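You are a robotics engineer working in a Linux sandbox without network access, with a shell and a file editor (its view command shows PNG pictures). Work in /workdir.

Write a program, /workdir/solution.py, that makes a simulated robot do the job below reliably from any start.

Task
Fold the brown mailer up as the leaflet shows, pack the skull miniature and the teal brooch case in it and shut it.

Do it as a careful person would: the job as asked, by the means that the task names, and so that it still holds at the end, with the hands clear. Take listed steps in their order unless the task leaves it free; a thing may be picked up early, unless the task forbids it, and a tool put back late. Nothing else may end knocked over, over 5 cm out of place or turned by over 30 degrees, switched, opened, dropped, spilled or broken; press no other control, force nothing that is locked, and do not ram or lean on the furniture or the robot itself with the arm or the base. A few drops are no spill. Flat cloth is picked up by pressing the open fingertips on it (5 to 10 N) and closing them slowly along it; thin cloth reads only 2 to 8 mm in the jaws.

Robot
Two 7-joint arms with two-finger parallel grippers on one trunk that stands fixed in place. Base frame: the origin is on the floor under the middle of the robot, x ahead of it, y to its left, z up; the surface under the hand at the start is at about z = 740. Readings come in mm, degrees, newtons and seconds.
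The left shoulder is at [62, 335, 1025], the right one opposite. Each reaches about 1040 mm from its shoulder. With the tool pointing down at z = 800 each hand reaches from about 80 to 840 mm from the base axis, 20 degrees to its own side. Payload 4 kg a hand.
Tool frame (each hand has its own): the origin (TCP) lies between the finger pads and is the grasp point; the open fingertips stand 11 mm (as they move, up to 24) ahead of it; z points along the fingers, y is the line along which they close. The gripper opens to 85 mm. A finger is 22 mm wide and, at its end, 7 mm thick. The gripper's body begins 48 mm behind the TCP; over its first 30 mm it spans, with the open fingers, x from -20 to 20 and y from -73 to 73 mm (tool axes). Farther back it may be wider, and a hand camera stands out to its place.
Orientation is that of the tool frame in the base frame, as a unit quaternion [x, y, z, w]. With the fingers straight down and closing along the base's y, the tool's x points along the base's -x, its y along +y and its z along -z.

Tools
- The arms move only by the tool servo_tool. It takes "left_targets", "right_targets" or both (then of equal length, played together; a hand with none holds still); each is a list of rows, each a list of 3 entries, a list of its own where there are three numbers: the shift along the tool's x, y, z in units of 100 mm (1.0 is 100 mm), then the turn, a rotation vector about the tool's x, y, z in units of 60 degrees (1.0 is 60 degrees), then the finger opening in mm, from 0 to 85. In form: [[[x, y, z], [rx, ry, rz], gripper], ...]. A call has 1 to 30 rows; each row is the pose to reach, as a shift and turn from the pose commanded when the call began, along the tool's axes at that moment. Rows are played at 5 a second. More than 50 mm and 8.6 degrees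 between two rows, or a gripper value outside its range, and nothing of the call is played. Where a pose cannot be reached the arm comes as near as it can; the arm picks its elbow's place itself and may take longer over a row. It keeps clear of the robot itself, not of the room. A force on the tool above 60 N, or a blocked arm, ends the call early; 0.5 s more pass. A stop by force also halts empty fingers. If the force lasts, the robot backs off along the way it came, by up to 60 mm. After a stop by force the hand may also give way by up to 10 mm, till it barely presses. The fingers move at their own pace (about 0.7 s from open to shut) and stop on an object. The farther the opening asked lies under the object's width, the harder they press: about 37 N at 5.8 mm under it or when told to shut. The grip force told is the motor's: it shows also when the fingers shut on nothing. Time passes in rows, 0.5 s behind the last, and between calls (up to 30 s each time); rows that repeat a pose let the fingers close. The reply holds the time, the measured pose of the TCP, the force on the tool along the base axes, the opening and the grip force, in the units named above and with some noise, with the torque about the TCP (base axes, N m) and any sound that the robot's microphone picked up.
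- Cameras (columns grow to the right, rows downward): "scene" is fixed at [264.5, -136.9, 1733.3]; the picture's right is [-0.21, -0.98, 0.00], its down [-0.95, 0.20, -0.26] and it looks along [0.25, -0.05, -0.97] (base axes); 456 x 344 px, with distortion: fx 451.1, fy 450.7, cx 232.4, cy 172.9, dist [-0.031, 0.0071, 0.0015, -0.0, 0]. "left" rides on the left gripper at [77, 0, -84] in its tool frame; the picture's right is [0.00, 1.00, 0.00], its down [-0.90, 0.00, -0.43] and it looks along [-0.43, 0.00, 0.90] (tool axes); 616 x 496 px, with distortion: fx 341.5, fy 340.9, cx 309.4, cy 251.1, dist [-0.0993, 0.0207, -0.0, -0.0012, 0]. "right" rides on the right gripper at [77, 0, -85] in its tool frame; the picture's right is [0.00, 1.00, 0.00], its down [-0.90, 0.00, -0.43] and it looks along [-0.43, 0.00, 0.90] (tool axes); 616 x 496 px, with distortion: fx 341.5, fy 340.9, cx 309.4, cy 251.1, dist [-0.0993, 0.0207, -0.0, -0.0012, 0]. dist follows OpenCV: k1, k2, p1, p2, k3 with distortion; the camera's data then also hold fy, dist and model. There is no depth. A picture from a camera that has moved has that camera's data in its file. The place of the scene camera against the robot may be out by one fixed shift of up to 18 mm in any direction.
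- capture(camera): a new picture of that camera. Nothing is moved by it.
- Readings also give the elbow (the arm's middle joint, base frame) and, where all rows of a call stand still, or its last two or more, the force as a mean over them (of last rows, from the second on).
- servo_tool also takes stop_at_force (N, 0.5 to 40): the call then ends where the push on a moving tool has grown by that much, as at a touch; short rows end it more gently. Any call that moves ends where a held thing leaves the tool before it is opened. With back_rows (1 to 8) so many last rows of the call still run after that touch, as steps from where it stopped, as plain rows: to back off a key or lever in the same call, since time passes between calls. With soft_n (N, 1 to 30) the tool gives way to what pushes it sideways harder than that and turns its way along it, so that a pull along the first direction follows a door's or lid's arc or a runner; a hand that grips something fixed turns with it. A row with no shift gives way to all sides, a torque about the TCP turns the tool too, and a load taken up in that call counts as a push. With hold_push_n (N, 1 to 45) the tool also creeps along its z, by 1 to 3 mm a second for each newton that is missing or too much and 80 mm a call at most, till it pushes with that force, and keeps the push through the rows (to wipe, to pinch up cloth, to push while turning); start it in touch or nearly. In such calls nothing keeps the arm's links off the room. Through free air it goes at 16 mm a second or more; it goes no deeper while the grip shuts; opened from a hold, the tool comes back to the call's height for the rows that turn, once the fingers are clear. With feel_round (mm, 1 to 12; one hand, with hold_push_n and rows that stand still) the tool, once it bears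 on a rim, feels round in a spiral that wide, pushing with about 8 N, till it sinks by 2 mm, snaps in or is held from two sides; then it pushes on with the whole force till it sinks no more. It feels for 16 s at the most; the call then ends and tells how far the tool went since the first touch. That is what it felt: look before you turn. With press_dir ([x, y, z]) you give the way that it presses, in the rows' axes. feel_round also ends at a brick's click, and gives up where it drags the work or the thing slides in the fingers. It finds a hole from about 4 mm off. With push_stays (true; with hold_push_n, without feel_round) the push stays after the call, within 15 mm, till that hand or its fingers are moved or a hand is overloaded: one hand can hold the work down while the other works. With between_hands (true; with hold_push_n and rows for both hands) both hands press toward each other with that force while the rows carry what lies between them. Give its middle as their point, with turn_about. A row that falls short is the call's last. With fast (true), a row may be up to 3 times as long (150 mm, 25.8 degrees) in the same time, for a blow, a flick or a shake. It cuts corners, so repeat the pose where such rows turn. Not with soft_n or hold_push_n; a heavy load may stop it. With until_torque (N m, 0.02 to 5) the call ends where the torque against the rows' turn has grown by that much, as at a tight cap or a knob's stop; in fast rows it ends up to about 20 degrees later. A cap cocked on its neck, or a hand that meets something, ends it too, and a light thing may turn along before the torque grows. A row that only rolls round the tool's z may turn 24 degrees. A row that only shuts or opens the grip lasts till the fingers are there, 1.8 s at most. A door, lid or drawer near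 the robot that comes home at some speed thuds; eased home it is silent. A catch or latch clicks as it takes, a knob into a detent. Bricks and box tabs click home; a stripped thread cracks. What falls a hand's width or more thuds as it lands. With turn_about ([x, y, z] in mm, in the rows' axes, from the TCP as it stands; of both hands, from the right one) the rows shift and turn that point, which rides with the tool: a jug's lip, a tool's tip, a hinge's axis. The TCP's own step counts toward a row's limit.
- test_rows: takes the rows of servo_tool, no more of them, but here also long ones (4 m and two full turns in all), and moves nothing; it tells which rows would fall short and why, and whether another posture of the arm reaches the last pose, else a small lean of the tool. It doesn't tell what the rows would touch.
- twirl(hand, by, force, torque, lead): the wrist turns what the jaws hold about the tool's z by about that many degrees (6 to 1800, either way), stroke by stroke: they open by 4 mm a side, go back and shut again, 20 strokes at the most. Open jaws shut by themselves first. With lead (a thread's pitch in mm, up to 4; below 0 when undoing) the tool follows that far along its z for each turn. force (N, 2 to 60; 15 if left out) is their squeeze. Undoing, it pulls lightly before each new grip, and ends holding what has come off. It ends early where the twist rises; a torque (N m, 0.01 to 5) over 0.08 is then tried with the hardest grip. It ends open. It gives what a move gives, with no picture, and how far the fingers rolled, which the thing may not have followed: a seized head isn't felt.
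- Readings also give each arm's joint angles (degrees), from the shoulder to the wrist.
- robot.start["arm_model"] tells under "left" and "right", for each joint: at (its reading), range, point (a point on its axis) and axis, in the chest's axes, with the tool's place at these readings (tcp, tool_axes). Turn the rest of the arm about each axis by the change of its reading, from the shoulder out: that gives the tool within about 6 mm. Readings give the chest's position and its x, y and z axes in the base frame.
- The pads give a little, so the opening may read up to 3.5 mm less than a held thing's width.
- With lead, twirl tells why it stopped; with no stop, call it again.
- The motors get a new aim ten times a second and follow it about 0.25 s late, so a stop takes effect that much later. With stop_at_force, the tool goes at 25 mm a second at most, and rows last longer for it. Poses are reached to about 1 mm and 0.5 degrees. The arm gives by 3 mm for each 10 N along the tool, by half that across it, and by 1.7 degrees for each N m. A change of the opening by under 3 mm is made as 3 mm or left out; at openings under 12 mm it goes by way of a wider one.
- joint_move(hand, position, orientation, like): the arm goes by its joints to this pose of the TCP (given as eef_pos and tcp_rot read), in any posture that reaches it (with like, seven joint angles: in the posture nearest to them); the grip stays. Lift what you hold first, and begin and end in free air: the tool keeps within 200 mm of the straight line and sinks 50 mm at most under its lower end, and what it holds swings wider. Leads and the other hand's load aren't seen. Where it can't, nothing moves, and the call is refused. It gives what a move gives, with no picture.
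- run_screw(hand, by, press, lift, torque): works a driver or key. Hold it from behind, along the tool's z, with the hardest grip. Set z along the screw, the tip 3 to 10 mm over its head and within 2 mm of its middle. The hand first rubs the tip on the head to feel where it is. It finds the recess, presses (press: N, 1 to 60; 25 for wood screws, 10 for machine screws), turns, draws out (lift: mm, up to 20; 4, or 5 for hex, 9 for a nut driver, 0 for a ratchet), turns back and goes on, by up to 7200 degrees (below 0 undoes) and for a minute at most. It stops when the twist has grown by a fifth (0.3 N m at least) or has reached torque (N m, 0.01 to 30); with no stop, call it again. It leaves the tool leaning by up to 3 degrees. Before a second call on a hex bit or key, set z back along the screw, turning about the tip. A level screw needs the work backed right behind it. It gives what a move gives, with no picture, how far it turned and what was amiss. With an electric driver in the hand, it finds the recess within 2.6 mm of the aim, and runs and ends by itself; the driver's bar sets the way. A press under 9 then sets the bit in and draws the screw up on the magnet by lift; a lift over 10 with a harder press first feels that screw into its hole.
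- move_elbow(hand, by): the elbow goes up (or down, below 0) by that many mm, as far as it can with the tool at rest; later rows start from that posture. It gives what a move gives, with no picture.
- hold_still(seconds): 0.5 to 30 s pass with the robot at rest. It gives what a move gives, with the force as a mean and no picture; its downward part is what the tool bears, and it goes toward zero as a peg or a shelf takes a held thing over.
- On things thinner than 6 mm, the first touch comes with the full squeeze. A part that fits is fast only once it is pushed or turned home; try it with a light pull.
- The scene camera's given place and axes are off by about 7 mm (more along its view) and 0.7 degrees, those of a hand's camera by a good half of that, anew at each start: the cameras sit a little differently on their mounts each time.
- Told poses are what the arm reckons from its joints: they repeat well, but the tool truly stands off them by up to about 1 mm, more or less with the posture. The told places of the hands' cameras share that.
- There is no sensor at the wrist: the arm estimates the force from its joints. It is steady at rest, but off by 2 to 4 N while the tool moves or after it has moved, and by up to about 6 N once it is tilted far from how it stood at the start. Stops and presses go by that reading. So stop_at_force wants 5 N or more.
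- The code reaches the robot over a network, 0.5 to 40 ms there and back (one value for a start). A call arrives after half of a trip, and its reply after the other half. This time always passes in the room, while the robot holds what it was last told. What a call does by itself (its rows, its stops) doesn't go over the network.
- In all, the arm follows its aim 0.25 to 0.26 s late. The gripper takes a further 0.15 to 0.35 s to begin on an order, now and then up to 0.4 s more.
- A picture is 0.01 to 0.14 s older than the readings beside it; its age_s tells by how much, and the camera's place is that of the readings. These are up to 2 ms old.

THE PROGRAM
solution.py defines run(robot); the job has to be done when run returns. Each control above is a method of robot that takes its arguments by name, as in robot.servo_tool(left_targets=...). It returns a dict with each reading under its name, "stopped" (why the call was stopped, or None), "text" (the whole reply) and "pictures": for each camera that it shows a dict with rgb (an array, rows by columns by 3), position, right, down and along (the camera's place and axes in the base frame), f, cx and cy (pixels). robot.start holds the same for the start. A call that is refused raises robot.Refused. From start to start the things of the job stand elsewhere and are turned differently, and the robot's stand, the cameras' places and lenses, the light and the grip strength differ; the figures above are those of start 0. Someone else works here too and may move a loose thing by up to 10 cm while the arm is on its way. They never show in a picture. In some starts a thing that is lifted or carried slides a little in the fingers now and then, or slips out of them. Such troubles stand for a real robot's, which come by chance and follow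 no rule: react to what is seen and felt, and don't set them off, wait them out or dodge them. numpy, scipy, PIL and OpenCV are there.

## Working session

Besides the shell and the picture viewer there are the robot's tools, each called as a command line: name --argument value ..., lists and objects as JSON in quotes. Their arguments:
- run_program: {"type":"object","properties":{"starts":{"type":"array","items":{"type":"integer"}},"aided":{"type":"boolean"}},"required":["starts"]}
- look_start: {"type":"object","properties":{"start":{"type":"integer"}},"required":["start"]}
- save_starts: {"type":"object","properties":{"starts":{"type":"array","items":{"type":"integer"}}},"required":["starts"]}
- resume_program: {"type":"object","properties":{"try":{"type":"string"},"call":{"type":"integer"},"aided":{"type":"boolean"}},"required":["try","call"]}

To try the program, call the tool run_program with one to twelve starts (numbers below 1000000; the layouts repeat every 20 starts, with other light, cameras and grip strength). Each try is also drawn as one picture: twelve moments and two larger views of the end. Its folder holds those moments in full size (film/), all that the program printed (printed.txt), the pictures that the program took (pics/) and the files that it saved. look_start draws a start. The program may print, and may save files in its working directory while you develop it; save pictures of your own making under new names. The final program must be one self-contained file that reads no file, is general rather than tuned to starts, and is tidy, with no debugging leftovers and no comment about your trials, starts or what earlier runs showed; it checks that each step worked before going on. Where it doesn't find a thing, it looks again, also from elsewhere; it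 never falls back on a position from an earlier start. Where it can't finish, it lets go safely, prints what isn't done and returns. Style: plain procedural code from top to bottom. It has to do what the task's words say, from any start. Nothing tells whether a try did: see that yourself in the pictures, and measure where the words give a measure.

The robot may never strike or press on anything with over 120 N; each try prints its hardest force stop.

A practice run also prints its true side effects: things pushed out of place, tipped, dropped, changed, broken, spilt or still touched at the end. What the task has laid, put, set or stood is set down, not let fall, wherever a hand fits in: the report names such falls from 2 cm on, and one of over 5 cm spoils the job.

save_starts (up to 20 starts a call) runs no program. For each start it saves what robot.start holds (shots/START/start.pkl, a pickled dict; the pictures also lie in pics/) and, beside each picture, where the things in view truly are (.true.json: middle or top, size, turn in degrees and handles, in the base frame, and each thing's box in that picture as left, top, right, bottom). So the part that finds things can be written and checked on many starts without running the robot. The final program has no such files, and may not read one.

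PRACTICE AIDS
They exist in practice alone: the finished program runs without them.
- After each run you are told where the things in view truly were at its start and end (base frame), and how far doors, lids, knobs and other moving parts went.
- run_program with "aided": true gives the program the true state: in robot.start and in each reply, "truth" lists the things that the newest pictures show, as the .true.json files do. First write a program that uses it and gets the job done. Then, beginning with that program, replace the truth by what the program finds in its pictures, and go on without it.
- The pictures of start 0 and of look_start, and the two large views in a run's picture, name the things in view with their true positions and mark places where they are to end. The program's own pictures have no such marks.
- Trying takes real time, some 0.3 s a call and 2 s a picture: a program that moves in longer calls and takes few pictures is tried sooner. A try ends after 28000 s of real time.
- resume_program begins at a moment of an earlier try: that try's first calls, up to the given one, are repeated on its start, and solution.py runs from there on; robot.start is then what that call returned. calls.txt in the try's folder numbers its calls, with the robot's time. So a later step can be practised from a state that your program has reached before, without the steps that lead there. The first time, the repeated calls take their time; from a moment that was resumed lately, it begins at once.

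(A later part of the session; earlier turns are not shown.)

```bash
cd /workdir; ls; ls runs | tail -5; cat dev/lib.py
```

```text
dev
pics
runs
shots
solution.py
start0
view
027_start18
028_start18
029_start18
030_start18
031_start18
import numpy as np, cv2, pickle, os, sys
from scipy.spatial.transform import Rotation as Rot
np.set_printoptions(precision=1,suppress=True,linewidth=200)
S={}
HANDS=('left','right')
def unit(v):
    v=np.array(v,float); return v/np.linalg.norm(v)
def frame(z,y):
    z=unit(z); y=np.array(y,float); y=unit(y-z*(y@z))
    return np.column_stack([np.cross(y,z),y,z])
def turn(axis,deg): return Rot.from_rotvec(unit(axis)*deg,degrees=True).as_matrix()
def tip(g):
    return np.sqrt(57.5**2-(37-(85.4-g)/2)**2)-33
def measured(h):
    r=S['r']; return np.array(r[h+'_eef_pos'],float), Rot.from_quat(r[h+'_tcp_rot']).as_matrix()
def begin(robot):
    S['robot']=robot; S['r']=robot.start; S['n']=0
    for h in HANDS:
        o=S['r'][h+'_opening']
        S[h]=(*measured(h),0. if o<4 else min(85.,o))
def sync(h): S[h]=(*measured(h),S[h][2])
def play(paths,**kw):
    args={}
    for h,ps in paths.items():
        p0,R0,_=S[h]
        args[h+'_targets']=[[(R0.T@(p-p0)/100).tolist(),(Rot.from_matrix(R0.T@R).as_rotvec(degrees=True)/60).tolist(),float(g)] for p,R,g in ps]
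    r=S['robot'].servo_tool(**args,**kw); S['r']=r; S['n']+=1
    extra=[l for l in r['text'].split('\n') if not l.startswith(('t:','left_','right_','chest','left joints allow','right joints allow'))]
    extra=[l for l in extra if 'changed by as much' not in l]
    if extra: print('   !',S['n'],[l[:230] for l in extra])
    for h,ps in paths.items():
        S[h]=ps[-1]
        if r['stopped'] or 'hold_push_n' in kw or 'soft_n' in kw or any('out of reach' in l for l in extra): sync(h)
    return r
def steps(a,b,mm,deg):
    w=Rot.from_matrix(a[1].T@b[1]).as_rotvec(degrees=True)
    return max(1,int(np.ceil(max(np.linalg.norm(b[0]-a[0])/mm,np.linalg.norm(w)/deg))))
def between(a,b,f):
    w=Rot.from_matrix(a[1].T@b[1]).as_rotvec()
    return a[0]+(b[0]-a[0])*f, a[1]@Rot.from_rotvec(w*f).as_matrix(), (a[2]+(b[2]-a[2])*f)
def move(mm=35,deg=8,opts={},**ways):
    last={h:S[h] for h in ways}; rows={h:[] for h in ways}
    for i in range(max(len(w) for w in ways.values())):
        nxt={h:w[min(i,len(w)-1)] for h,w in ways.items()}
        n=max(steps(last[h],nxt[h],mm,deg) for h in ways)
        for h in ways: rows[h]+=[between(last[h],nxt[h],(k+1)/n) for k in range(n)]
        last=nxt
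    N=len(next(iter(rows.values()))); i=0
    while i<N:
        j=min(N,i+30)
        for h in ways:
            for k in range(i,j):
                if Rot.from_matrix(S[h][1].T@rows[h][k][1]).magnitude()>2.8: j=k; break
        r=play({h:rows[h][i:j] for h in ways},**opts)
        if r['stopped'] and 'held thing' in str(r['stopped']): return move(mm,deg,opts,**ways)
        i=j
        if r['stopped']: break
    return r
def setbox(c,yaw):
    S['c']=np.array([c[0],c[1],740.]); S['B']=turn([0,0,1],yaw)
def W(p): return S['c']+S['B']@np.array(p,float)
def at(p,z=(0,0,-1),y=(-1,0,0),g=0,off=(0,0,0)):
    """tool pose that puts the finger tip middle (plus off, tool axes) at p in box frame"""
    R=S['B']@frame(z,y)
    return W(p)-R@(np.array(off,float)+[0,0,tip(g)]),R,g
def where(h):
    p,R=measured(h); return S['B'].T@(p+R[:,2]*tip(min(85,S['r'][h+'_opening']))-S['c'])
def force(h): return S['B'].T@np.array(S['r'][h+'_contact_force'])
def shifted(h,d,g=None): return S[h][0]+S['B']@np.array(d,float),S[h][1],S[h][2] if g is None else g
def rep(tag=''):
    print(S['n'],tag,'t',S['r']['t'],*[f"| {h[0]} {where(h)} F{force(h)} g{S['r'][h+'_opening']}/{S['r'][h+'_finger_force']:.0f}" for h in HANDS])
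def things(r):
    t=r['truth']; t=t['things'] if isinstance(t,dict) else t
    return {x['name'].replace('brown mailer ',''):x for x in t}
SH=lambda n:''.join(w[0] for w in n.split()).upper()
def snap(tag='',cams=('scene',),box=False):
    T={}
    for c in cams:
        r=S['robot'].capture(camera=c); S['n']+=1
        cv2.imwrite(f"s{S['n']:03d}_{c}.png",r['pictures'][c]['rgb'][:,:,::-1])
        if 'truth' in r: T.update(things(r))
    m=T.get('brown mailer')
    print(S['n'],'SNAP',tag,(m['centre'],m['yaw'],m['tilt']) if m else '',' '.join(f"{SH(n)}={x['now']:.0f}" for n,x in sorted(T.items()) if 'now' in x and abs(x['now'])>0.5))
    if box and m: setbox(m['centre'],m['yaw'])
    return T
def jmove(h,pose,like=None):
    p,R,g=pose
    kw={} if like is None else dict(like=[float(x) for x in like])
    r=S['robot'].joint_move(hand=h,position=p.tolist(),orientation=Rot.from_matrix(R).as_quat().tolist(),**kw)
    S['r']=r; S['n']+=1; S[h]=(p,R,S[h][2])
    extra=[l for l in r['text'].split('\n') if not l.startswith(('t:','left_','right_','chest','left joints allow','right joints allow'))]
    if extra: print('   !J',S['n'],extra)
    if np.linalg.norm(measured(h)[0]-p)>3: print('   J off',measured(h)[0]-p); sync(h)
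def jq(h): print('    ',h,np.array(S['r'][h+'_joint angles']).round(0),S['r'][h+'_elbow'])
def hold(h,p,z,y,g,n=15):
    move(**{h:[at(np.array(p)+[0,0,35],z,y,g),at(np.array(p)+[0,0,9],z,y,g)]})
    move(mm=2,**{h:[at(np.array(p)+[0,0,-5],z,y,g)]},opts=dict(stop_at_force=6))
    move(**{h:[S[h]]*6},opts=dict(hold_push_n=n,push_stays=True,press_dir=(S[h][1].T@[0,0,-1.]).tolist()))
def wpose(p,R,g): return W(p),S['B']@R,g
def hold(h,p,z,y,g,deep=5):
    move(**{h:[at(np.array(p)+[0,0,35],z,y,g),at(np.array(p)+[0,0,9],z,y,g)]})
    move(mm=2,**{h:[at(np.array(p)+[0,0,-5],z,y,g)]},opts=dict(stop_at_force=6))
    move(mm=2,**{h:[shifted(h,(0,0,-deep))]})
def edge_lift(h,hinge,out,length,y,half,top=58,lean=3,pen=5):
    """hinge: point on the crease (box frame), out: outward direction, half: tip half thickness"""
    hinge=np.array([*hinge,0.]); out=np.array([*out,0.]); up=np.array([0,0,1.])
    z=out*np.sin(np.radians(lean))-up*np.cos(np.radians(lean))
    P=lambda r,w:at(hinge+out*(r+half)+up*w,z,y,0)
    move(**{h:[P(length+6,40),P(length+6,8)]})
    move(mm=2,**{h:[P(length+6,-6)]},opts=dict(stop_at_force=6)); w0=where(h)[2]
    move(mm=1.5,**{h:[P(length+6,w0-1.2),P(length-pen,w0-1.2)]}); rep('in')
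    r=length-pen
    move(mm=2.5,**{h:[P(r*np.cos(a)+0,w0+(r+2)*np.sin(a)) for a in np.radians(np.arange(3,top+1,3))]}); rep('lift')
    return P
def press(h,p,z=(0,0,-1),y=(-1,0,0),g=50,n=15):
    move(**{h:[at(np.array(p)+[0,0,40],z,y,g),at(np.array(p)+[0,0,9],z,y,g)]})
    move(mm=2,**{h:[at(np.array(p)+[0,0,-5],z,y,g)]},opts=dict(stop_at_force=6))
    move(**{h:[S[h]]*5},opts=dict(hold_push_n=n,push_stays=True,press_dir=(S[h][1].T@[0,0,-1.]).tolist()))
def lean(du,dv): 
    """hand body leans toward (du,dv) degrees"""
    return unit([-np.tan(np.radians(du)),-np.tan(np.radians(dv)),-1])
UP=np.array([0,0,1.])
def sweep(h,hinge,out,length,y,half,top=174,pen=5,r2=42,marks=()):
    hinge=np.array([*hinge,0.]); out=np.array([*out,0.])
    z=out*np.sin(np.radians(2))-UP
    P=lambda r,w:at(hinge+out*(r+half)+UP*w,z,y,0)
    move(**{h:[P(length+7,40),P(length+7,8)]})
    move(mm=2,**{h:[P(length+7,-6)]},opts=dict(stop_at_force=6)); w0=where(h)[2]
    move(mm=1.5,**{h:[P(length+7,w0-1.0),P(length-pen,w0-1.0)]}); rep('in')
    def arc(a):
        r=np.interp(a,[0,40,90],[length-pen,length-pen,r2]); a=np.radians(a)
        return P(r*np.cos(a)+1.4*np.sin(a),w0+1.4+r*np.sin(a)-1.4*np.cos(a))
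    a0=0
    for a1 in (*marks,top):
        move(mm=8,**{h:[arc(a) for a in np.linspace(a0,a1,int((a1-a0)/(3 if a0<40 else 8))+2)[1:]]}); rep(f'arc {a1}'); a0=a1
        if marks: snap()
    return P
def corner(p,z,y,g,cx,cy):
    """pose that puts the finger tip's corner (cx,cy in tool axes, signs) at p"""
    return at(p,z,y,g,off=(11*cx,(g/2+7)*cy,0))
def still(h,tag=''):
    r=S['robot'].hold_still(seconds=0.6); S['r']=r; S['n']+=1; rep(tag)
U=np.array([1.,0,0]); V=np.array([0,1.,0])
def cam_frame(z,x):
    """y axis for a hand pointing along z with its camera toward x"""
    return np.cross(unit(z),np.array(x,float))
def hand(p,z,x,g=0,off=(0,0,0)): return at(p,z,cam_frame(z,x),g,off)
def best_like(h,pose):
    import model
    c=model.postures(h,pose[0],pose[1],n=12); rg=np.array(model.AM[h]['range'])
    c.sort(key=lambda t:-np.min(np.minimum(t[0]-rg[:,0],rg[:,1]-t[0]))+abs(t[0][2]))
    return c[0][0]
def goto(h,pose):
    jmove(h,pose,best_like(h,pose)); jq(h)
def turned(pose,point,axis,deg):
    """pose turned about an axis (box frame)"""
    T=turn(S['B']@np.array(axis,float),deg); c=W(point)
    return c+T@(pose[0]-c),T@pose[1],pose[2]

def lead(p,z,x,toward,g=0):
    """pose that puts the middle of the tip edge that faces `toward` at p"""
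    R=frame(z,cam_frame(z,x)); t=R.T@np.array(toward,float)
    off=(11*np.sign(t[0]),0,0) if abs(t[0])>abs(t[1]) else (0,(g/2+7)*np.sign(t[1]),0)
    return hand(p,z,x,g,off)
def pin(h,p,z,x,g=0,n=14): press(h,p,z,cam_frame(z,x),g,n)
def on_wall(side,a,u,r):
    """point on the outer face of the front (-1) or back (+1) wall"""
    a=np.radians(a)
    return np.array([u,side*(51.5+r*np.cos(a)+1.4*np.sin(a)),1.4+r*np.sin(a)-1.4*np.cos(a)])
def span(a0,a1,step): return np.linspace(a0,a1,int(abs(a1-a0)/step)+2)[1:]
import kin
def dense(path,mm=40,deg=12):
    out=[path[0]]
    for b in path[1:]:
        a=out[-1]; n=steps(a,b,mm,deg); out+=[between(a,b,(k+1)/n) for k in range(n)]
    return out
def thin(path,mm=40,deg=12):
    out=[path[0]]
    for b in dense(path,mm/2,deg/2):
        if steps(out[-1],b,mm/2,deg/2)>1: out.append(b)
    return out
def arm(h):
    import pickle
    return kin.prep(pickle.load(open('/workdir/shots/0/start.pkl','rb'))['arm_model'][h])
def report(h,path,n=2):
    m=arm(h); side=1 if h=='left' else -1
    res=kin.choose(m,thin(path),side)
    for sc,q,tr in res[:n]:
        _,mar,E=kin.score(m,tr,side); print(f'  {h} {sc:.0f} q0',q.round(0),'q1',tr[-1][0].round(0),'mar',mar.min().round(0),'j',mar.argmin()+1,'elbow y',E[:,1].min().round(),E[:,1].max().round(),'z',E[:,2].min().round())
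    if not res: print('  none')
    return res
def enter(h,path):
    res=report(h,path,1); jmove(h,path[0],res[0][1])
I=np.interp; Z=(0,0,-1)
def side_path(s,x,fwd=0):
    """s=-1 left, +1 right"""
    def P(u,w,ln,g,face):
        z=lean(s*ln,-fwd*I(ln,[10,40],[1,0])); R=frame(z,cam_frame(z,x)); k=np.sign(R[:,1]@(-s*U))
        return hand((s*u,0,w),z,x,g,(0,k*(g/2+face),0))
    A=[]
    for a in span(0,88,5):
        t=np.radians(a); A.append(P(83.2+103*np.cos(t)+1.4*np.sin(t),1.4+103*np.sin(t)-1.4*np.cos(t)+I(a,[0,20],[10,0]),I(a,[30,88],[48,25]),0,7))
    B=[]
    for a in span(0,90,7):
        t=np.radians(90+a); B.append(P(83.2+45*np.cos(t)+1.4*np.sin(t),59.5+45*np.sin(t)-1.4*np.cos(t),I(a,[0,80],[25,3]),I(a,[0,80],[0,62]),7))
    C=[]
    for a in span(0,90,7):
        t=np.radians(a); u=76.3-38*np.cos(t)-1.4*np.sin(t); g=max(84.6+I(a,[0,45,75],[16,6,0])-u,0)
        C.append(P(u,59.5-38*np.sin(t)+1.4*np.cos(t),I(a,[0,45],[3,0]),g,0))
    return A,B,C
def touch(p,m,z,x,g=0):
    """pose whose closed tip lies against the plane through p, on the side that m points to"""
    R=frame(z,cam_frame(z,x)); k=R.T@m
    return hand(np.array(p,float)+m*(11*abs(k[0])+(7+g/2)*abs(k[1])),z,x,g)
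def ear_pt(s,w,a,b,h,r):
    a,b=np.radians([a,b]); er=np.array([0,w*np.cos(a),np.sin(a)]); n=np.array([0,-w*np.sin(a),np.cos(a)])
    d=s*U*np.cos(b)+n*np.sin(b); m=s*U*np.sin(b)-n*np.cos(b)
    return np.array([s*80,w*51.5,1.4])+er*h+d*r+m*1.4,m
def ear_path(s,w,a,top=172):
    P=[]
    for b in np.r_[-28,span(-28,top,10)]:
        du=I(b,[0,50,120],[50,42,25]) if w>0 else I(b,[0,60],[35,25])
        dv=I(b,[60,150],[0,-12*w])
        p,m=ear_pt(s,w,a,b,I(b,[0,60],[20,16]),I(b,[0,60],[36,32]))
        P.append(touch(p,m,lean(s*du,dv),-V))
    return P
def off(P,d,g=None): return P[0]+S['B']@np.array(d,float),P[1],P[2] if g is None else g
def setg(P,g):
    return P[0]+P[1][:,2]*(tip(P[2])-tip(g)),P[1],g
def jaws(h,g): move(**{h:[(S[h][0],S[h][1],g)]*2})
def pinch_front(h,s):
    goto(h,hand((45*s,-58,130),Z,s*U,50)); jaws(h,50)
    move(**{h:[hand((45*s,-58,22),Z,s*U,50)]}); move(mm=6,**{h:[hand((45*s,-51.5,24),Z,s*U,0)]*4}); rep('pinch')
def ears(h,s,a=70):
    F=ear_path(s,-1,90); B=ear_path(s,1,a)
    enter(h,[off(F[0],(20*s,0,110))]+F+[off(F[-1],(0,20,70)),off(B[0],(60*s,0,40))]+B); jaws(h,0)
    move(**{h:[F[0]]}); move(mm=10,**{h:F})
    move(**{h:[off(F[-1],(0,25,0)),off(F[-1],(0,30,70)),off(B[0],(70*s,-50,70)),off(B[0],(50*s,0,20)),B[0]]})
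    move(mm=10,**{h:B})
    move(**{h:[off(B[-1],(0,-25,0)),off(B[-1],(0,-30,70)),off(B[-1],(100*s,-30,120))]}); snap(cams=('scene',h))
def ear_path(s,w,a,top=172,b0=-28):
    P=[]
    for b in np.r_[b0,span(b0,top,10)]:
        du=I(b,[0,50,120],[50,42,25]) if w>0 else I(b,[0,60],[35,25])
        dv=I(b,[60,150],[0,-12*w])
        p,m=ear_pt(s,w,a,b,I(b,[0,60],[20,16]),I(b,[0,60],[36,32]))
        P.append(touch(p,m,lean(s*du,dv),-V))
    return P
import re
class Stop(Exception): pass
def move(mm=35,deg=8,opts={},**ways):
    last={h:S[h] for h in ways}; rows={h:[] for h in ways}
    for i in range(max(len(w) for w in ways.values())):
        nxt={h:w[min(i,len(w)-1)] for h,w in ways.items()}
        n=max(steps(last[h],nxt[h],mm,deg) for h in ways)
        for h in ways: rows[h]+=[between(last[h],nxt[h],(k+1)/n) for k in range(n)]
        last=nxt
    N=len(next(iter(rows.values()))); i=0
    while i<N:
        j=min(N,i+30)
        for h in ways:
            for k in range(i,j):
                if Rot.from_matrix(S[h][1].T@rows[h][k][1]).magnitude()>2.8: j=k; break
        r=play({h:rows[h][i:j] for h in ways},**opts)
        if r['stopped'] and 'held thing' in str(r['stopped']):
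            k=i+int(re.search(r'row (\d+)',r['text']).group(1))-1
            return move(mm,deg,opts,**{h:rows[h][max(i,k-1):] for h in ways})
        if 'out of reach' in r['text'] or (r['stopped'] and 'stop_at_force' not in opts): raise Stop(r['text'])
        i=j
        if r['stopped']: break
    return r
def jmove(h,pose,like=None):
    p,R,g=pose
    kw={} if like is None else dict(like=[float(x) for x in like])
    for k in range(3):
        r=S['robot'].joint_move(hand=h,position=p.tolist(),orientation=Rot.from_matrix(R).as_quat().tolist(),**kw)
        S['r']=r; S['n']+=1; S[h]=(p,R,S[h][2])
        if not r['stopped']: break
        print('   !J',r['stopped'])
        if 'held thing' not in r['stopped']: raise Stop(r['text'])
    if np.linalg.norm(measured(h)[0]-p)>3: raise Stop('joint move short')
def down(h): return (S[h][1].T@[0,0,-1.]).tolist()
def ear_path(s,w,a=90,top=172):
    P=[]
    for b in np.r_[-12,span(-12,top,10)]:
        du=I(b,[0,50,120],[54,42,25]) if w>0 else I(b,[0,60],[35,25])
        dv=I(b,[60,150],[0,-12*w])
        p,m=ear_pt(s,w,a,b,I(b,[0,60],[22,16]),I(b,[-12,10,60],[30,35,32]))
        P.append(touch(p,m,lean(s*du,dv),-V))
    z=lean(s*(55 if w>0 else 35),0)
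    return [hand((s*99,w*112,24),z,-V),hand((s*99,w*88,24),z,-V)]+P
def ears(h,s,a=90):
    F=ear_path(s,-1,90); B=ear_path(s,1,a)
    enter(h,[off(F[0],(60*s,0,130))]+F+[off(F[-1],(0,20,70)),off(B[0],(60*s,0,40))]+B); jaws(h,0)
    move(**{h:[F[0]]}); move(mm=10,**{h:F})
    move(**{h:[off(F[-1],(0,22,0)),off(F[-1],(0,25,70)),off(B[0],(75*s,-110,70)),off(B[0],(70*s,0,30)),B[0]]}); snap(cams=('scene',h))
    move(mm=10,**{h:B})
    move(**{h:[off(B[-1],(0,-25,0)),off(B[-1],(0,-35,70)),off(B[-1],(120*s,-45,120))]}); snap(cams=('scene',h))
def pinch_front(h,s):
    goto(h,hand((120*s,-110,170),Z,s*U,36)); jaws(h,36)
    move(**{h:[hand((45*s,-55,80),Z,s*U,36),hand((45*s,-52,22),Z,s*U,36)]}); move(mm=6,**{h:[hand((45*s,-51.5,24),Z,s*U,0)]*4}); rep('pinch')
```

```bash
cd /workdir; cat solution.py; echo ------; cat runs/020_start18/solution.py; echo -----; cat dev/model.py
```

```text
import sys; sys.path.insert(0,'/workdir/dev')
from lib import *
def run(robot):
    begin(robot); setbox([474,38],-87)
    goto('right',hand((175,0,130),Z,U,60)); jaws('right',60)
    pin('right',(175,0,0),Z,U,60,20); rep('held')
    move(left=[shifted('left',(0,-10,60),0),hand((-120,30,130),lean(-20,0),V),hand((-190,160,70),lean(-48,0),V)]); snap(box=True)
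    def arc(a):
        return lead(on_wall(1,a,I(a,[105,130],[-95,-10]),I(a,[105,130],[113,56])),lean(I(a,[95,130],[-48,-4]),0),V,-V)
    move(left=[arc(20)]); 
    move(mm=14,left=[arc(a) for a in span(20,145,5)])
    move(left=[shifted('left',(0,-10*min(1,k/14),0)) for k in range(1,25)],opts=dict(hold_push_n=45,press_dir=down('left'))); rep('pressed'); snap(cams=('right',))
    move(mm=20,left=[arc(a) for a in span(165,85,8)]+[hand((-190,130,130),lean(-48,0),V),hand((-260,40,170),lean(-15,0),V)]); rep('back'); snap(cams=('scene','right'))
    goto('left',hand((-220,-70,170),Z,-V,70)); jaws('left',70)
    move(left=[hand((-55,-60,70),lean(0,-10),-V,70),hand((-55,10,45),lean(0,-10),-V,70)])
    pin('left',(-55,20,0),lean(0,-10),-V,70,25); rep('held'); 
    move(right=[shifted('right',(0,0,160))]); snap(cams=('scene','right'),box=True)
    def arc(a,r): return lead(on_wall(-1,a,I(a,[20,90],[35,55]),r),lean(I(a,[20,90],[0,25]),I(a,[20,80],[-45,-4])),-V,V)
    P=[hand((100,-160,150),lean(0,-10),-V),hand((35,-135,30),lean(0,-30),-V),arc(-15,75),arc(-20,50)]
    enter('right',P+[arc(a,48) for a in span(-20,180,10)]); jaws('right',0)
    move(right=P)
    move(mm=10,right=[arc(a,I(a,[90,135],[49,53])) for a in span(-20,145,7)])
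    move(right=[shifted('right',(0,9*min(1,k/12),0)) for k in range(1,20)],opts=dict(hold_push_n=45,press_dir=down('right'))); rep('pressed'); snap(cams=('right',))
    move(right=[arc(a,52) for a in (160,140,120,100,80)]+[arc(80,90),at((190,-120,170),g=0)]); snap(cams=('scene','right'))
    move(left=[shifted('left',(0,-22,75)),shifted('left',(0,-80,90)),shifted('left',(-160,-90,160))]); snap(cams=('scene','right','left'),box=True)
    pinch_front('right',1)
    move(right=[shifted('right',(0,0,3))]); setbox([510,60],-90)
    move(right=[hand((45,-51.5,27),Z,U,0),hand((45,-51.5,24),Z,U,0)]); rep('placed'); snap(box=True)
    ears('left',-1)
    A,B,C=side_path(-1,-V)
    out=off(A[0],(-35,0,4))
    enter('left',[off(out,(0,0,130)),out]+A+B+C); jq('left')
    H=S['right']
    move(left=[out],right=[off(turned(H,(205,0,0),V,6),(0,0,-1))])
    move(mm=15,left=[A[0]]); rep('under')
    move(mm=8,right=[H])
    move(mm=12,left=A); rep('A'); snap(cams=('scene','left'))
    move(mm=8,left=B); rep('B'); snap(cams=('scene','left'))
    move(mm=8,left=C[:5]); rep('C'); snap(cams=('scene','left'))
    move(mm=8,left=C[5:9]); rep('C'); snap(cams=('scene','left'))
    move(mm=8,left=C[9:]+C[-1:]*2); rep('C'); snap(cams=('scene','left','right'))
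    move(left=[hand((-79.7,0,22),Z,-V,0)]*4); rep('squeeze'); snap(cams=('left',))
    move(left=[hand((-79.7,0,22),Z,-V,40)]*4); rep('open'); snap(cams=('left',))
------
import sys; sys.path.insert(0,'/workdir/dev')
from lib import *
def run(robot):
    begin(robot); setbox([468,48],-90); Y=(-1,0,0)
    move(right=[at((200,-60,120),g=0)])
    z=lean(-6,20)
    goto('left',hand((-40,85,100),z,V))
    press('left',(-40,82,4),z=z,y=cam_frame(z,V),g=40,n=20); rep('pressed'); jq('left')
    def arc(a,r,hv,u=50):
        z=lean(np.interp(a,[0,70],[10,15]),np.interp(a,[20,80],[-48,-5])); a=np.radians(a)
        return corner(np.array([u,hv,1.4])+r*np.array([0,-np.cos(a),np.sin(a)])+1.4*np.array([0,-np.sin(a),-np.cos(a)]),z,Y,0,-1,0)
    move(right=[arc(30,110,-51.5),arc(-15,80,-51.5),arc(-22,48,-51.5)]); jq('right'); rep('under'); snap()
    a0=-6
    for a1 in (10,40,75,105):
        move(mm=14,right=[arc(a,146,51.5) for a in np.linspace(a0,a1,int((a1-a0)/5)+2)[1:]]); rep(f'arc {a1}'); a0=a1; snap(cams=('scene','right'))
    move(mm=25,right=[arc(a,146,51.5) for a in np.linspace(105,35,9)]+[arc(35,200,51.5),at((200,-100,150),g=0)]); rep('back'); snap(cams=('scene','right'))
    move(left=[shifted('left',(0,10,40))]); snap(cams=('scene','right'))
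    Z=(0,0,-1)
    move(left=[hand((-30,50,110),Z,V,50)]+[hand((-30,51.5-40*np.cos(a)+8,10+40*np.sin(a)),Z,V,50) for a in np.radians([75,60,45,30,15])]); snap(cams=('scene','right'))
    press('left',(-30,22,0),z=Z,y=cam_frame(Z,V),g=50,n=20); rep('pressed'); snap(cams=('scene','right'))
-----
import numpy as np, cv2, pickle
from scipy.spatial.transform import Rotation as Rot
from lib import turn, frame, tip, unit
TH=2.8
def mir(p): return [(-u,v) for u,v in p][::-1]
def sym(p): return p+mir(p)
EAR=[(80,54),(123,54),(125.5,57),(125.5,90),(102,106),(80,106)]
WING=[(71.5,111),(80,112.5),(90,117.5),(100,125.5),(110,138),(120,154),(120,185),(71.5,201.5)]
PAN={'floor':(None,None,None,sym([(83.2,-51.5),(83.2,51.5)])),
 'FW':('floor',(0,-51.5),(-1,0),sym([(80,-108.7),(80,-51.5)])),
 'BW':('floor',(0,51.5),(1,0),sym([(80,51.5),(80,109.5)])),
 'L':('BW',(0,109.5),(1,0),sym([(71.5,109.5),(71.5,208.9)])),
 'TF':('L',(0,208.9),(1,0),sym([(67,208.9),(67,240),(61,254),(47,260)]))}
for s,n in((1,'R'),(-1,'L')):
    f=(lambda p:p) if s>0 else mir
    PAN[n+'FE']=('FW',(80*s,0),(0,-s),f([(u,-v) for u,v in EAR][::-1]))
    PAN[n+'BE']=('BW',(80*s,0),(0,-s),f(EAR))
    PAN[n+'LW']=('L',(71.5*s,0),(0,-s),f(WING))
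    PAN[n+'OW']=('floor',(83.2*s,0),(0,-s),f([(83.2,-52.5),(141.3,-52.5),(141.3,52.5),(83.2,52.5)]))
    PAN[n+'WT']=(n+'OW',(141.3*s,0),(0,-s),f([(141.3,-48.5),(148.2,-48.5),(148.2,48.5),(141.3,48.5)]))
    PAN[n+'IW']=(n+'WT',(148.2*s,0),(0,-s),f([(148.2,-48),(202.2,-45),(202.2,45),(148.2,48)]))
def panel_poses(ang):
    T={}
    for n,(par,piv,ax,poly) in PAN.items():
        if par is None: T[n]=(np.eye(3),np.array([0,0,TH/2])); continue
        R0,t0=T[par]; R=turn([ax[0],ax[1],0],ang.get(n,0)+1e-9); p=np.array([*piv,0.])
        T[n]=(R0@R,t0+R0@(p-R@p))
    return T
def hull_pts(poly,hx,d=3):
    poly=np.array(poly,float); o=[]
    for a,b in zip(poly,np.roll(poly,-1,0)):
        for f in np.linspace(0,1,max(2,int(np.linalg.norm(b-a)/d)+1)):
            for x in np.linspace(-hx,hx,max(2,int(2*hx/d/1.3)+1)): o.append([x,*(a+(b-a)*f)])
    return np.array(o)
def bar(a,b,r):
    a=np.array(a,float);b=np.array(b,float);t=unit(b-a)*r;n=np.array([t[1],-t[0]])
    return [a-t,a+n,b+n,b+t,b-n,a-n]
def cyl(r,z0,z1,d=8):
    return np.array([[r*np.cos(t),r*np.sin(t),z] for t in np.linspace(0,6.283,int(6.283*r/d)) for z in np.linspace(z0,z1,int(abs(z1-z0)/d)+2)])
_G={}
def gripper(g):
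    g=round(g)
    if g in _G: return _G[g]
    t=tip(g); y=g/2; P={}
    th=(85-g)/85*0.8; dr=np.array([30.6+31.5*np.cos(th)+3.76*np.sin(th),-83.5+31.5*np.sin(th)-3.76*np.cos(th)])
    one={'pad':hull_pts([(y,t),(y+7.5,t),(y+7.5,t-37.5),(y,t-37.5)],11,2),
     'fol':hull_pts([(y+7.5,t-6),(y+13,t-22),(y+20,t-38),(y+32,t-48),(y+32,t-56),(y+2,t-50),(y+2,t-37)],12),
     'link':np.vstack([hull_pts(bar((y+25.5,t-51),dr,7),11,4),hull_pts(bar((13.2,-77.5),(y+7.5,t-44.5),6),19.5,4),hull_pts(bar((30.6,-83.5),dr,7),11,4)])}
    for k,v in one.items(): P[k+'+']=v; P[k+'-']=v*[1,-1,1]
    P['palm']=hull_pts([(-15,-48),(15,-48),(38,-78),(-38,-78)],20,4)
    P['base']=cyl(38,-78,-150,5)
    c=hull_pts([(-14,0),(14,0),(14,-28),(-14,-28)],14,5)@turn([0,1,0],-25.5).T+[77,0,-84]
    P['cam']=np.vstack([c,hull_pts([(-8,-105),(8,-105),(8,-112),(-8,-112)],20,5)+[55,0,0]])
    P['wrist']=np.vstack([cyl(46,-150,-350),hull_pts([(-48,-150),(48,-150),(48,-190),(-48,-190)],22,8)+[58,0,0]])
    _G[g]=P; return P
def sdf2(poly,q):
    poly=np.array(poly,float); d=np.full(len(q),1e9); ins=np.ones(len(q),bool)
    for a,b in zip(poly,np.roll(poly,-1,0)):
        e=b-a; w=q-a; t=np.clip(w@e/(e@e),0,1); d=np.minimum(d,np.linalg.norm(w-t[:,None]*e,axis=1)); ins&=(e[0]*w[:,1]-e[1]*w[:,0])>=-1e-6
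    return np.where(ins,-d,d)
def clearance(pose,ang,lim=6,other=None):
    """pose in box frame -> list of (dist, gripper part, panel)"""
    p,R,g=pose; T=panel_poses(ang); out=[]
    for k,pts in gripper(g).items():
        X=pts@R.T+p
        if X[:,2].min()<lim: out.append((round(X[:,2].min(),1),k,'table'))
        for n,(Rp,tp) in T.items():
            q=(X-tp)@Rp; m=np.abs(q[:,2])<lim+TH
            if not m.any(): continue
            q=q[m]; d2=sdf2(PAN[n][3],q[:,:2]); dz=np.abs(q[:,2])-TH/2
            d=np.hypot(np.maximum(d2,0),np.maximum(dz,0))+np.minimum(np.maximum(d2,dz),0)
            if d.min()<lim: out.append((round(d.min(),1),k,n))
    if other is not None:
        from scipy.spatial import cKDTree
        A=np.vstack(list(gripper(g).values()))@R.T+p; B=np.vstack(list(gripper(other[2]).values()))@other[1].T+other[0]
        d=cKDTree(A).query(B)[0].min()
        if d<40: out.append((round(d,1),'hand','hand'))
    return sorted(out)
def show(cl):
    best={}
    for d,k,n in cl: best.setdefault((k[:-1] if k[-1] in'+-' and k[:3]!='pad' else k,n),d)
    return ' '.join(f'{k}/{n}:{d:g}' for (k,n),d in best.items())
def draw(poses,ang,views=((20,30),(90,10),(0,89)),sc=1.1,size=(420,380),ctr=(0,0,70)):
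    T=panel_poses(ang); ims=[]
    for az,el in views:
        V=turn([1,0,0],el-90)@turn([0,0,1],-az); im=np.full((size[1],size[0],3),255,np.uint8); items=[]
        pr=lambda X:((X-ctr)@V.T)
        px=lambda Y:np.c_[size[0]/2+Y[:,0]*sc,size[1]/2-Y[:,1]*sc].astype(np.int32)
        for n,(Rp,tp) in T.items():
            Y=pr(np.c_[np.array(PAN[n][3]),np.zeros(len(PAN[n][3]))]@Rp.T+tp); cv2.polylines(im,[px(Y)],True,(30,90,160),1,cv2.LINE_AA)
        for (p,R,g),col in zip(poses,((0,130,0),(160,0,0))):
            for k,pts in gripper(g).items():
                cv2.polylines(im,[cv2.convexHull(px(pr(pts@R.T+p)))],True,(0,0,255) if k[:3]=='pad' else col,1,cv2.LINE_AA)
        ims.append(im)
    return np.hstack(ims)
# ---- arm
AM=pickle.load(open('/workdir/shots/0/start.pkl','rb'))['arm_model']
def fk(h,q):
    m=AM[h]; R=np.eye(3); t=np.zeros(3); ax=[];pt=[]
    for i in range(7):
        a=np.array(m['axis'][i]);p=np.array(m['point'][i]); ax.append(R@a); pt.append(R@p+t)
        Ri=Rot.from_rotvec(unit(a)*np.radians(q[i]-m['at'][i])).as_matrix(); t=t+R@(p-Ri@p); R=R@Ri
    o=np.array([0,0,1024.8])
    return R@m['tcp']+t+o, R@np.array(m['tool_axes']).T, np.array(ax), np.array(pt)+o
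def ik(h,p,R,q,n=30,pull=None):
    q=np.array(q,float); rg=np.array(AM[h]['range'])
    for it in range(n):
        p0,R0,ax,pt=fk(h,q); e=np.r_[(p-p0)/300,Rot.from_matrix(R@R0.T).as_rotvec()]
        if np.linalg.norm(e)<1e-3 and pull is None: break
        J=np.vstack([np.cross(ax,p0-pt).T/300,ax.T]); w=np.ones(7)
        for _ in range(3):
            Jw=J*w; Ji=Jw.T@np.linalg.inv(Jw@Jw.T+1e-3*np.eye(6)); dq=np.degrees(Ji@e)
            if pull is not None and it<n-5: dq=dq+(np.eye(7)-Ji@Jw)@(w*pull(q))
            dq*=min(1,15/max(1e-9,np.abs(dq).max())); bad=((q+dq<rg[:,0])|(q+dq>rg[:,1]))&(w>0)
            if not bad.any(): break
            w[bad]=0
        q=np.clip(q+dq,rg[:,0],rg[:,1])
    p0,R0,ax,pt=fk(h,q)
    return q,np.linalg.norm(p-p0)+np.degrees(Rot.from_matrix(R@R0.T).magnitude()),pt[3]
def postures(h,p,R,n=40,seed=0):
    """IK solutions near joint3=0 for both wrist flips"""
    rs=np.random.RandomState(seed); out={}
    pull=lambda q:np.array([0,0,-0.3*q[2],0,0,0,0])
    for i in range(n):
        q=np.array([rs.uniform(-30,40),45,0,80,rs.uniform(-170,170),rs.uniform(-100,100),rs.uniform(-170,170)])
        q,e,el=ik(h,p,R,q,50,pull)
        if e<1 and q[1]>0:
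            k=(q[5]>0,q[4]>0 and abs(q[4])>120,q[6]>0 and abs(q[6])>120)
            if k not in out or abs(q[2])<abs(out[k][0][2]): out[k]=(q,el)
    return list(out.values())
```

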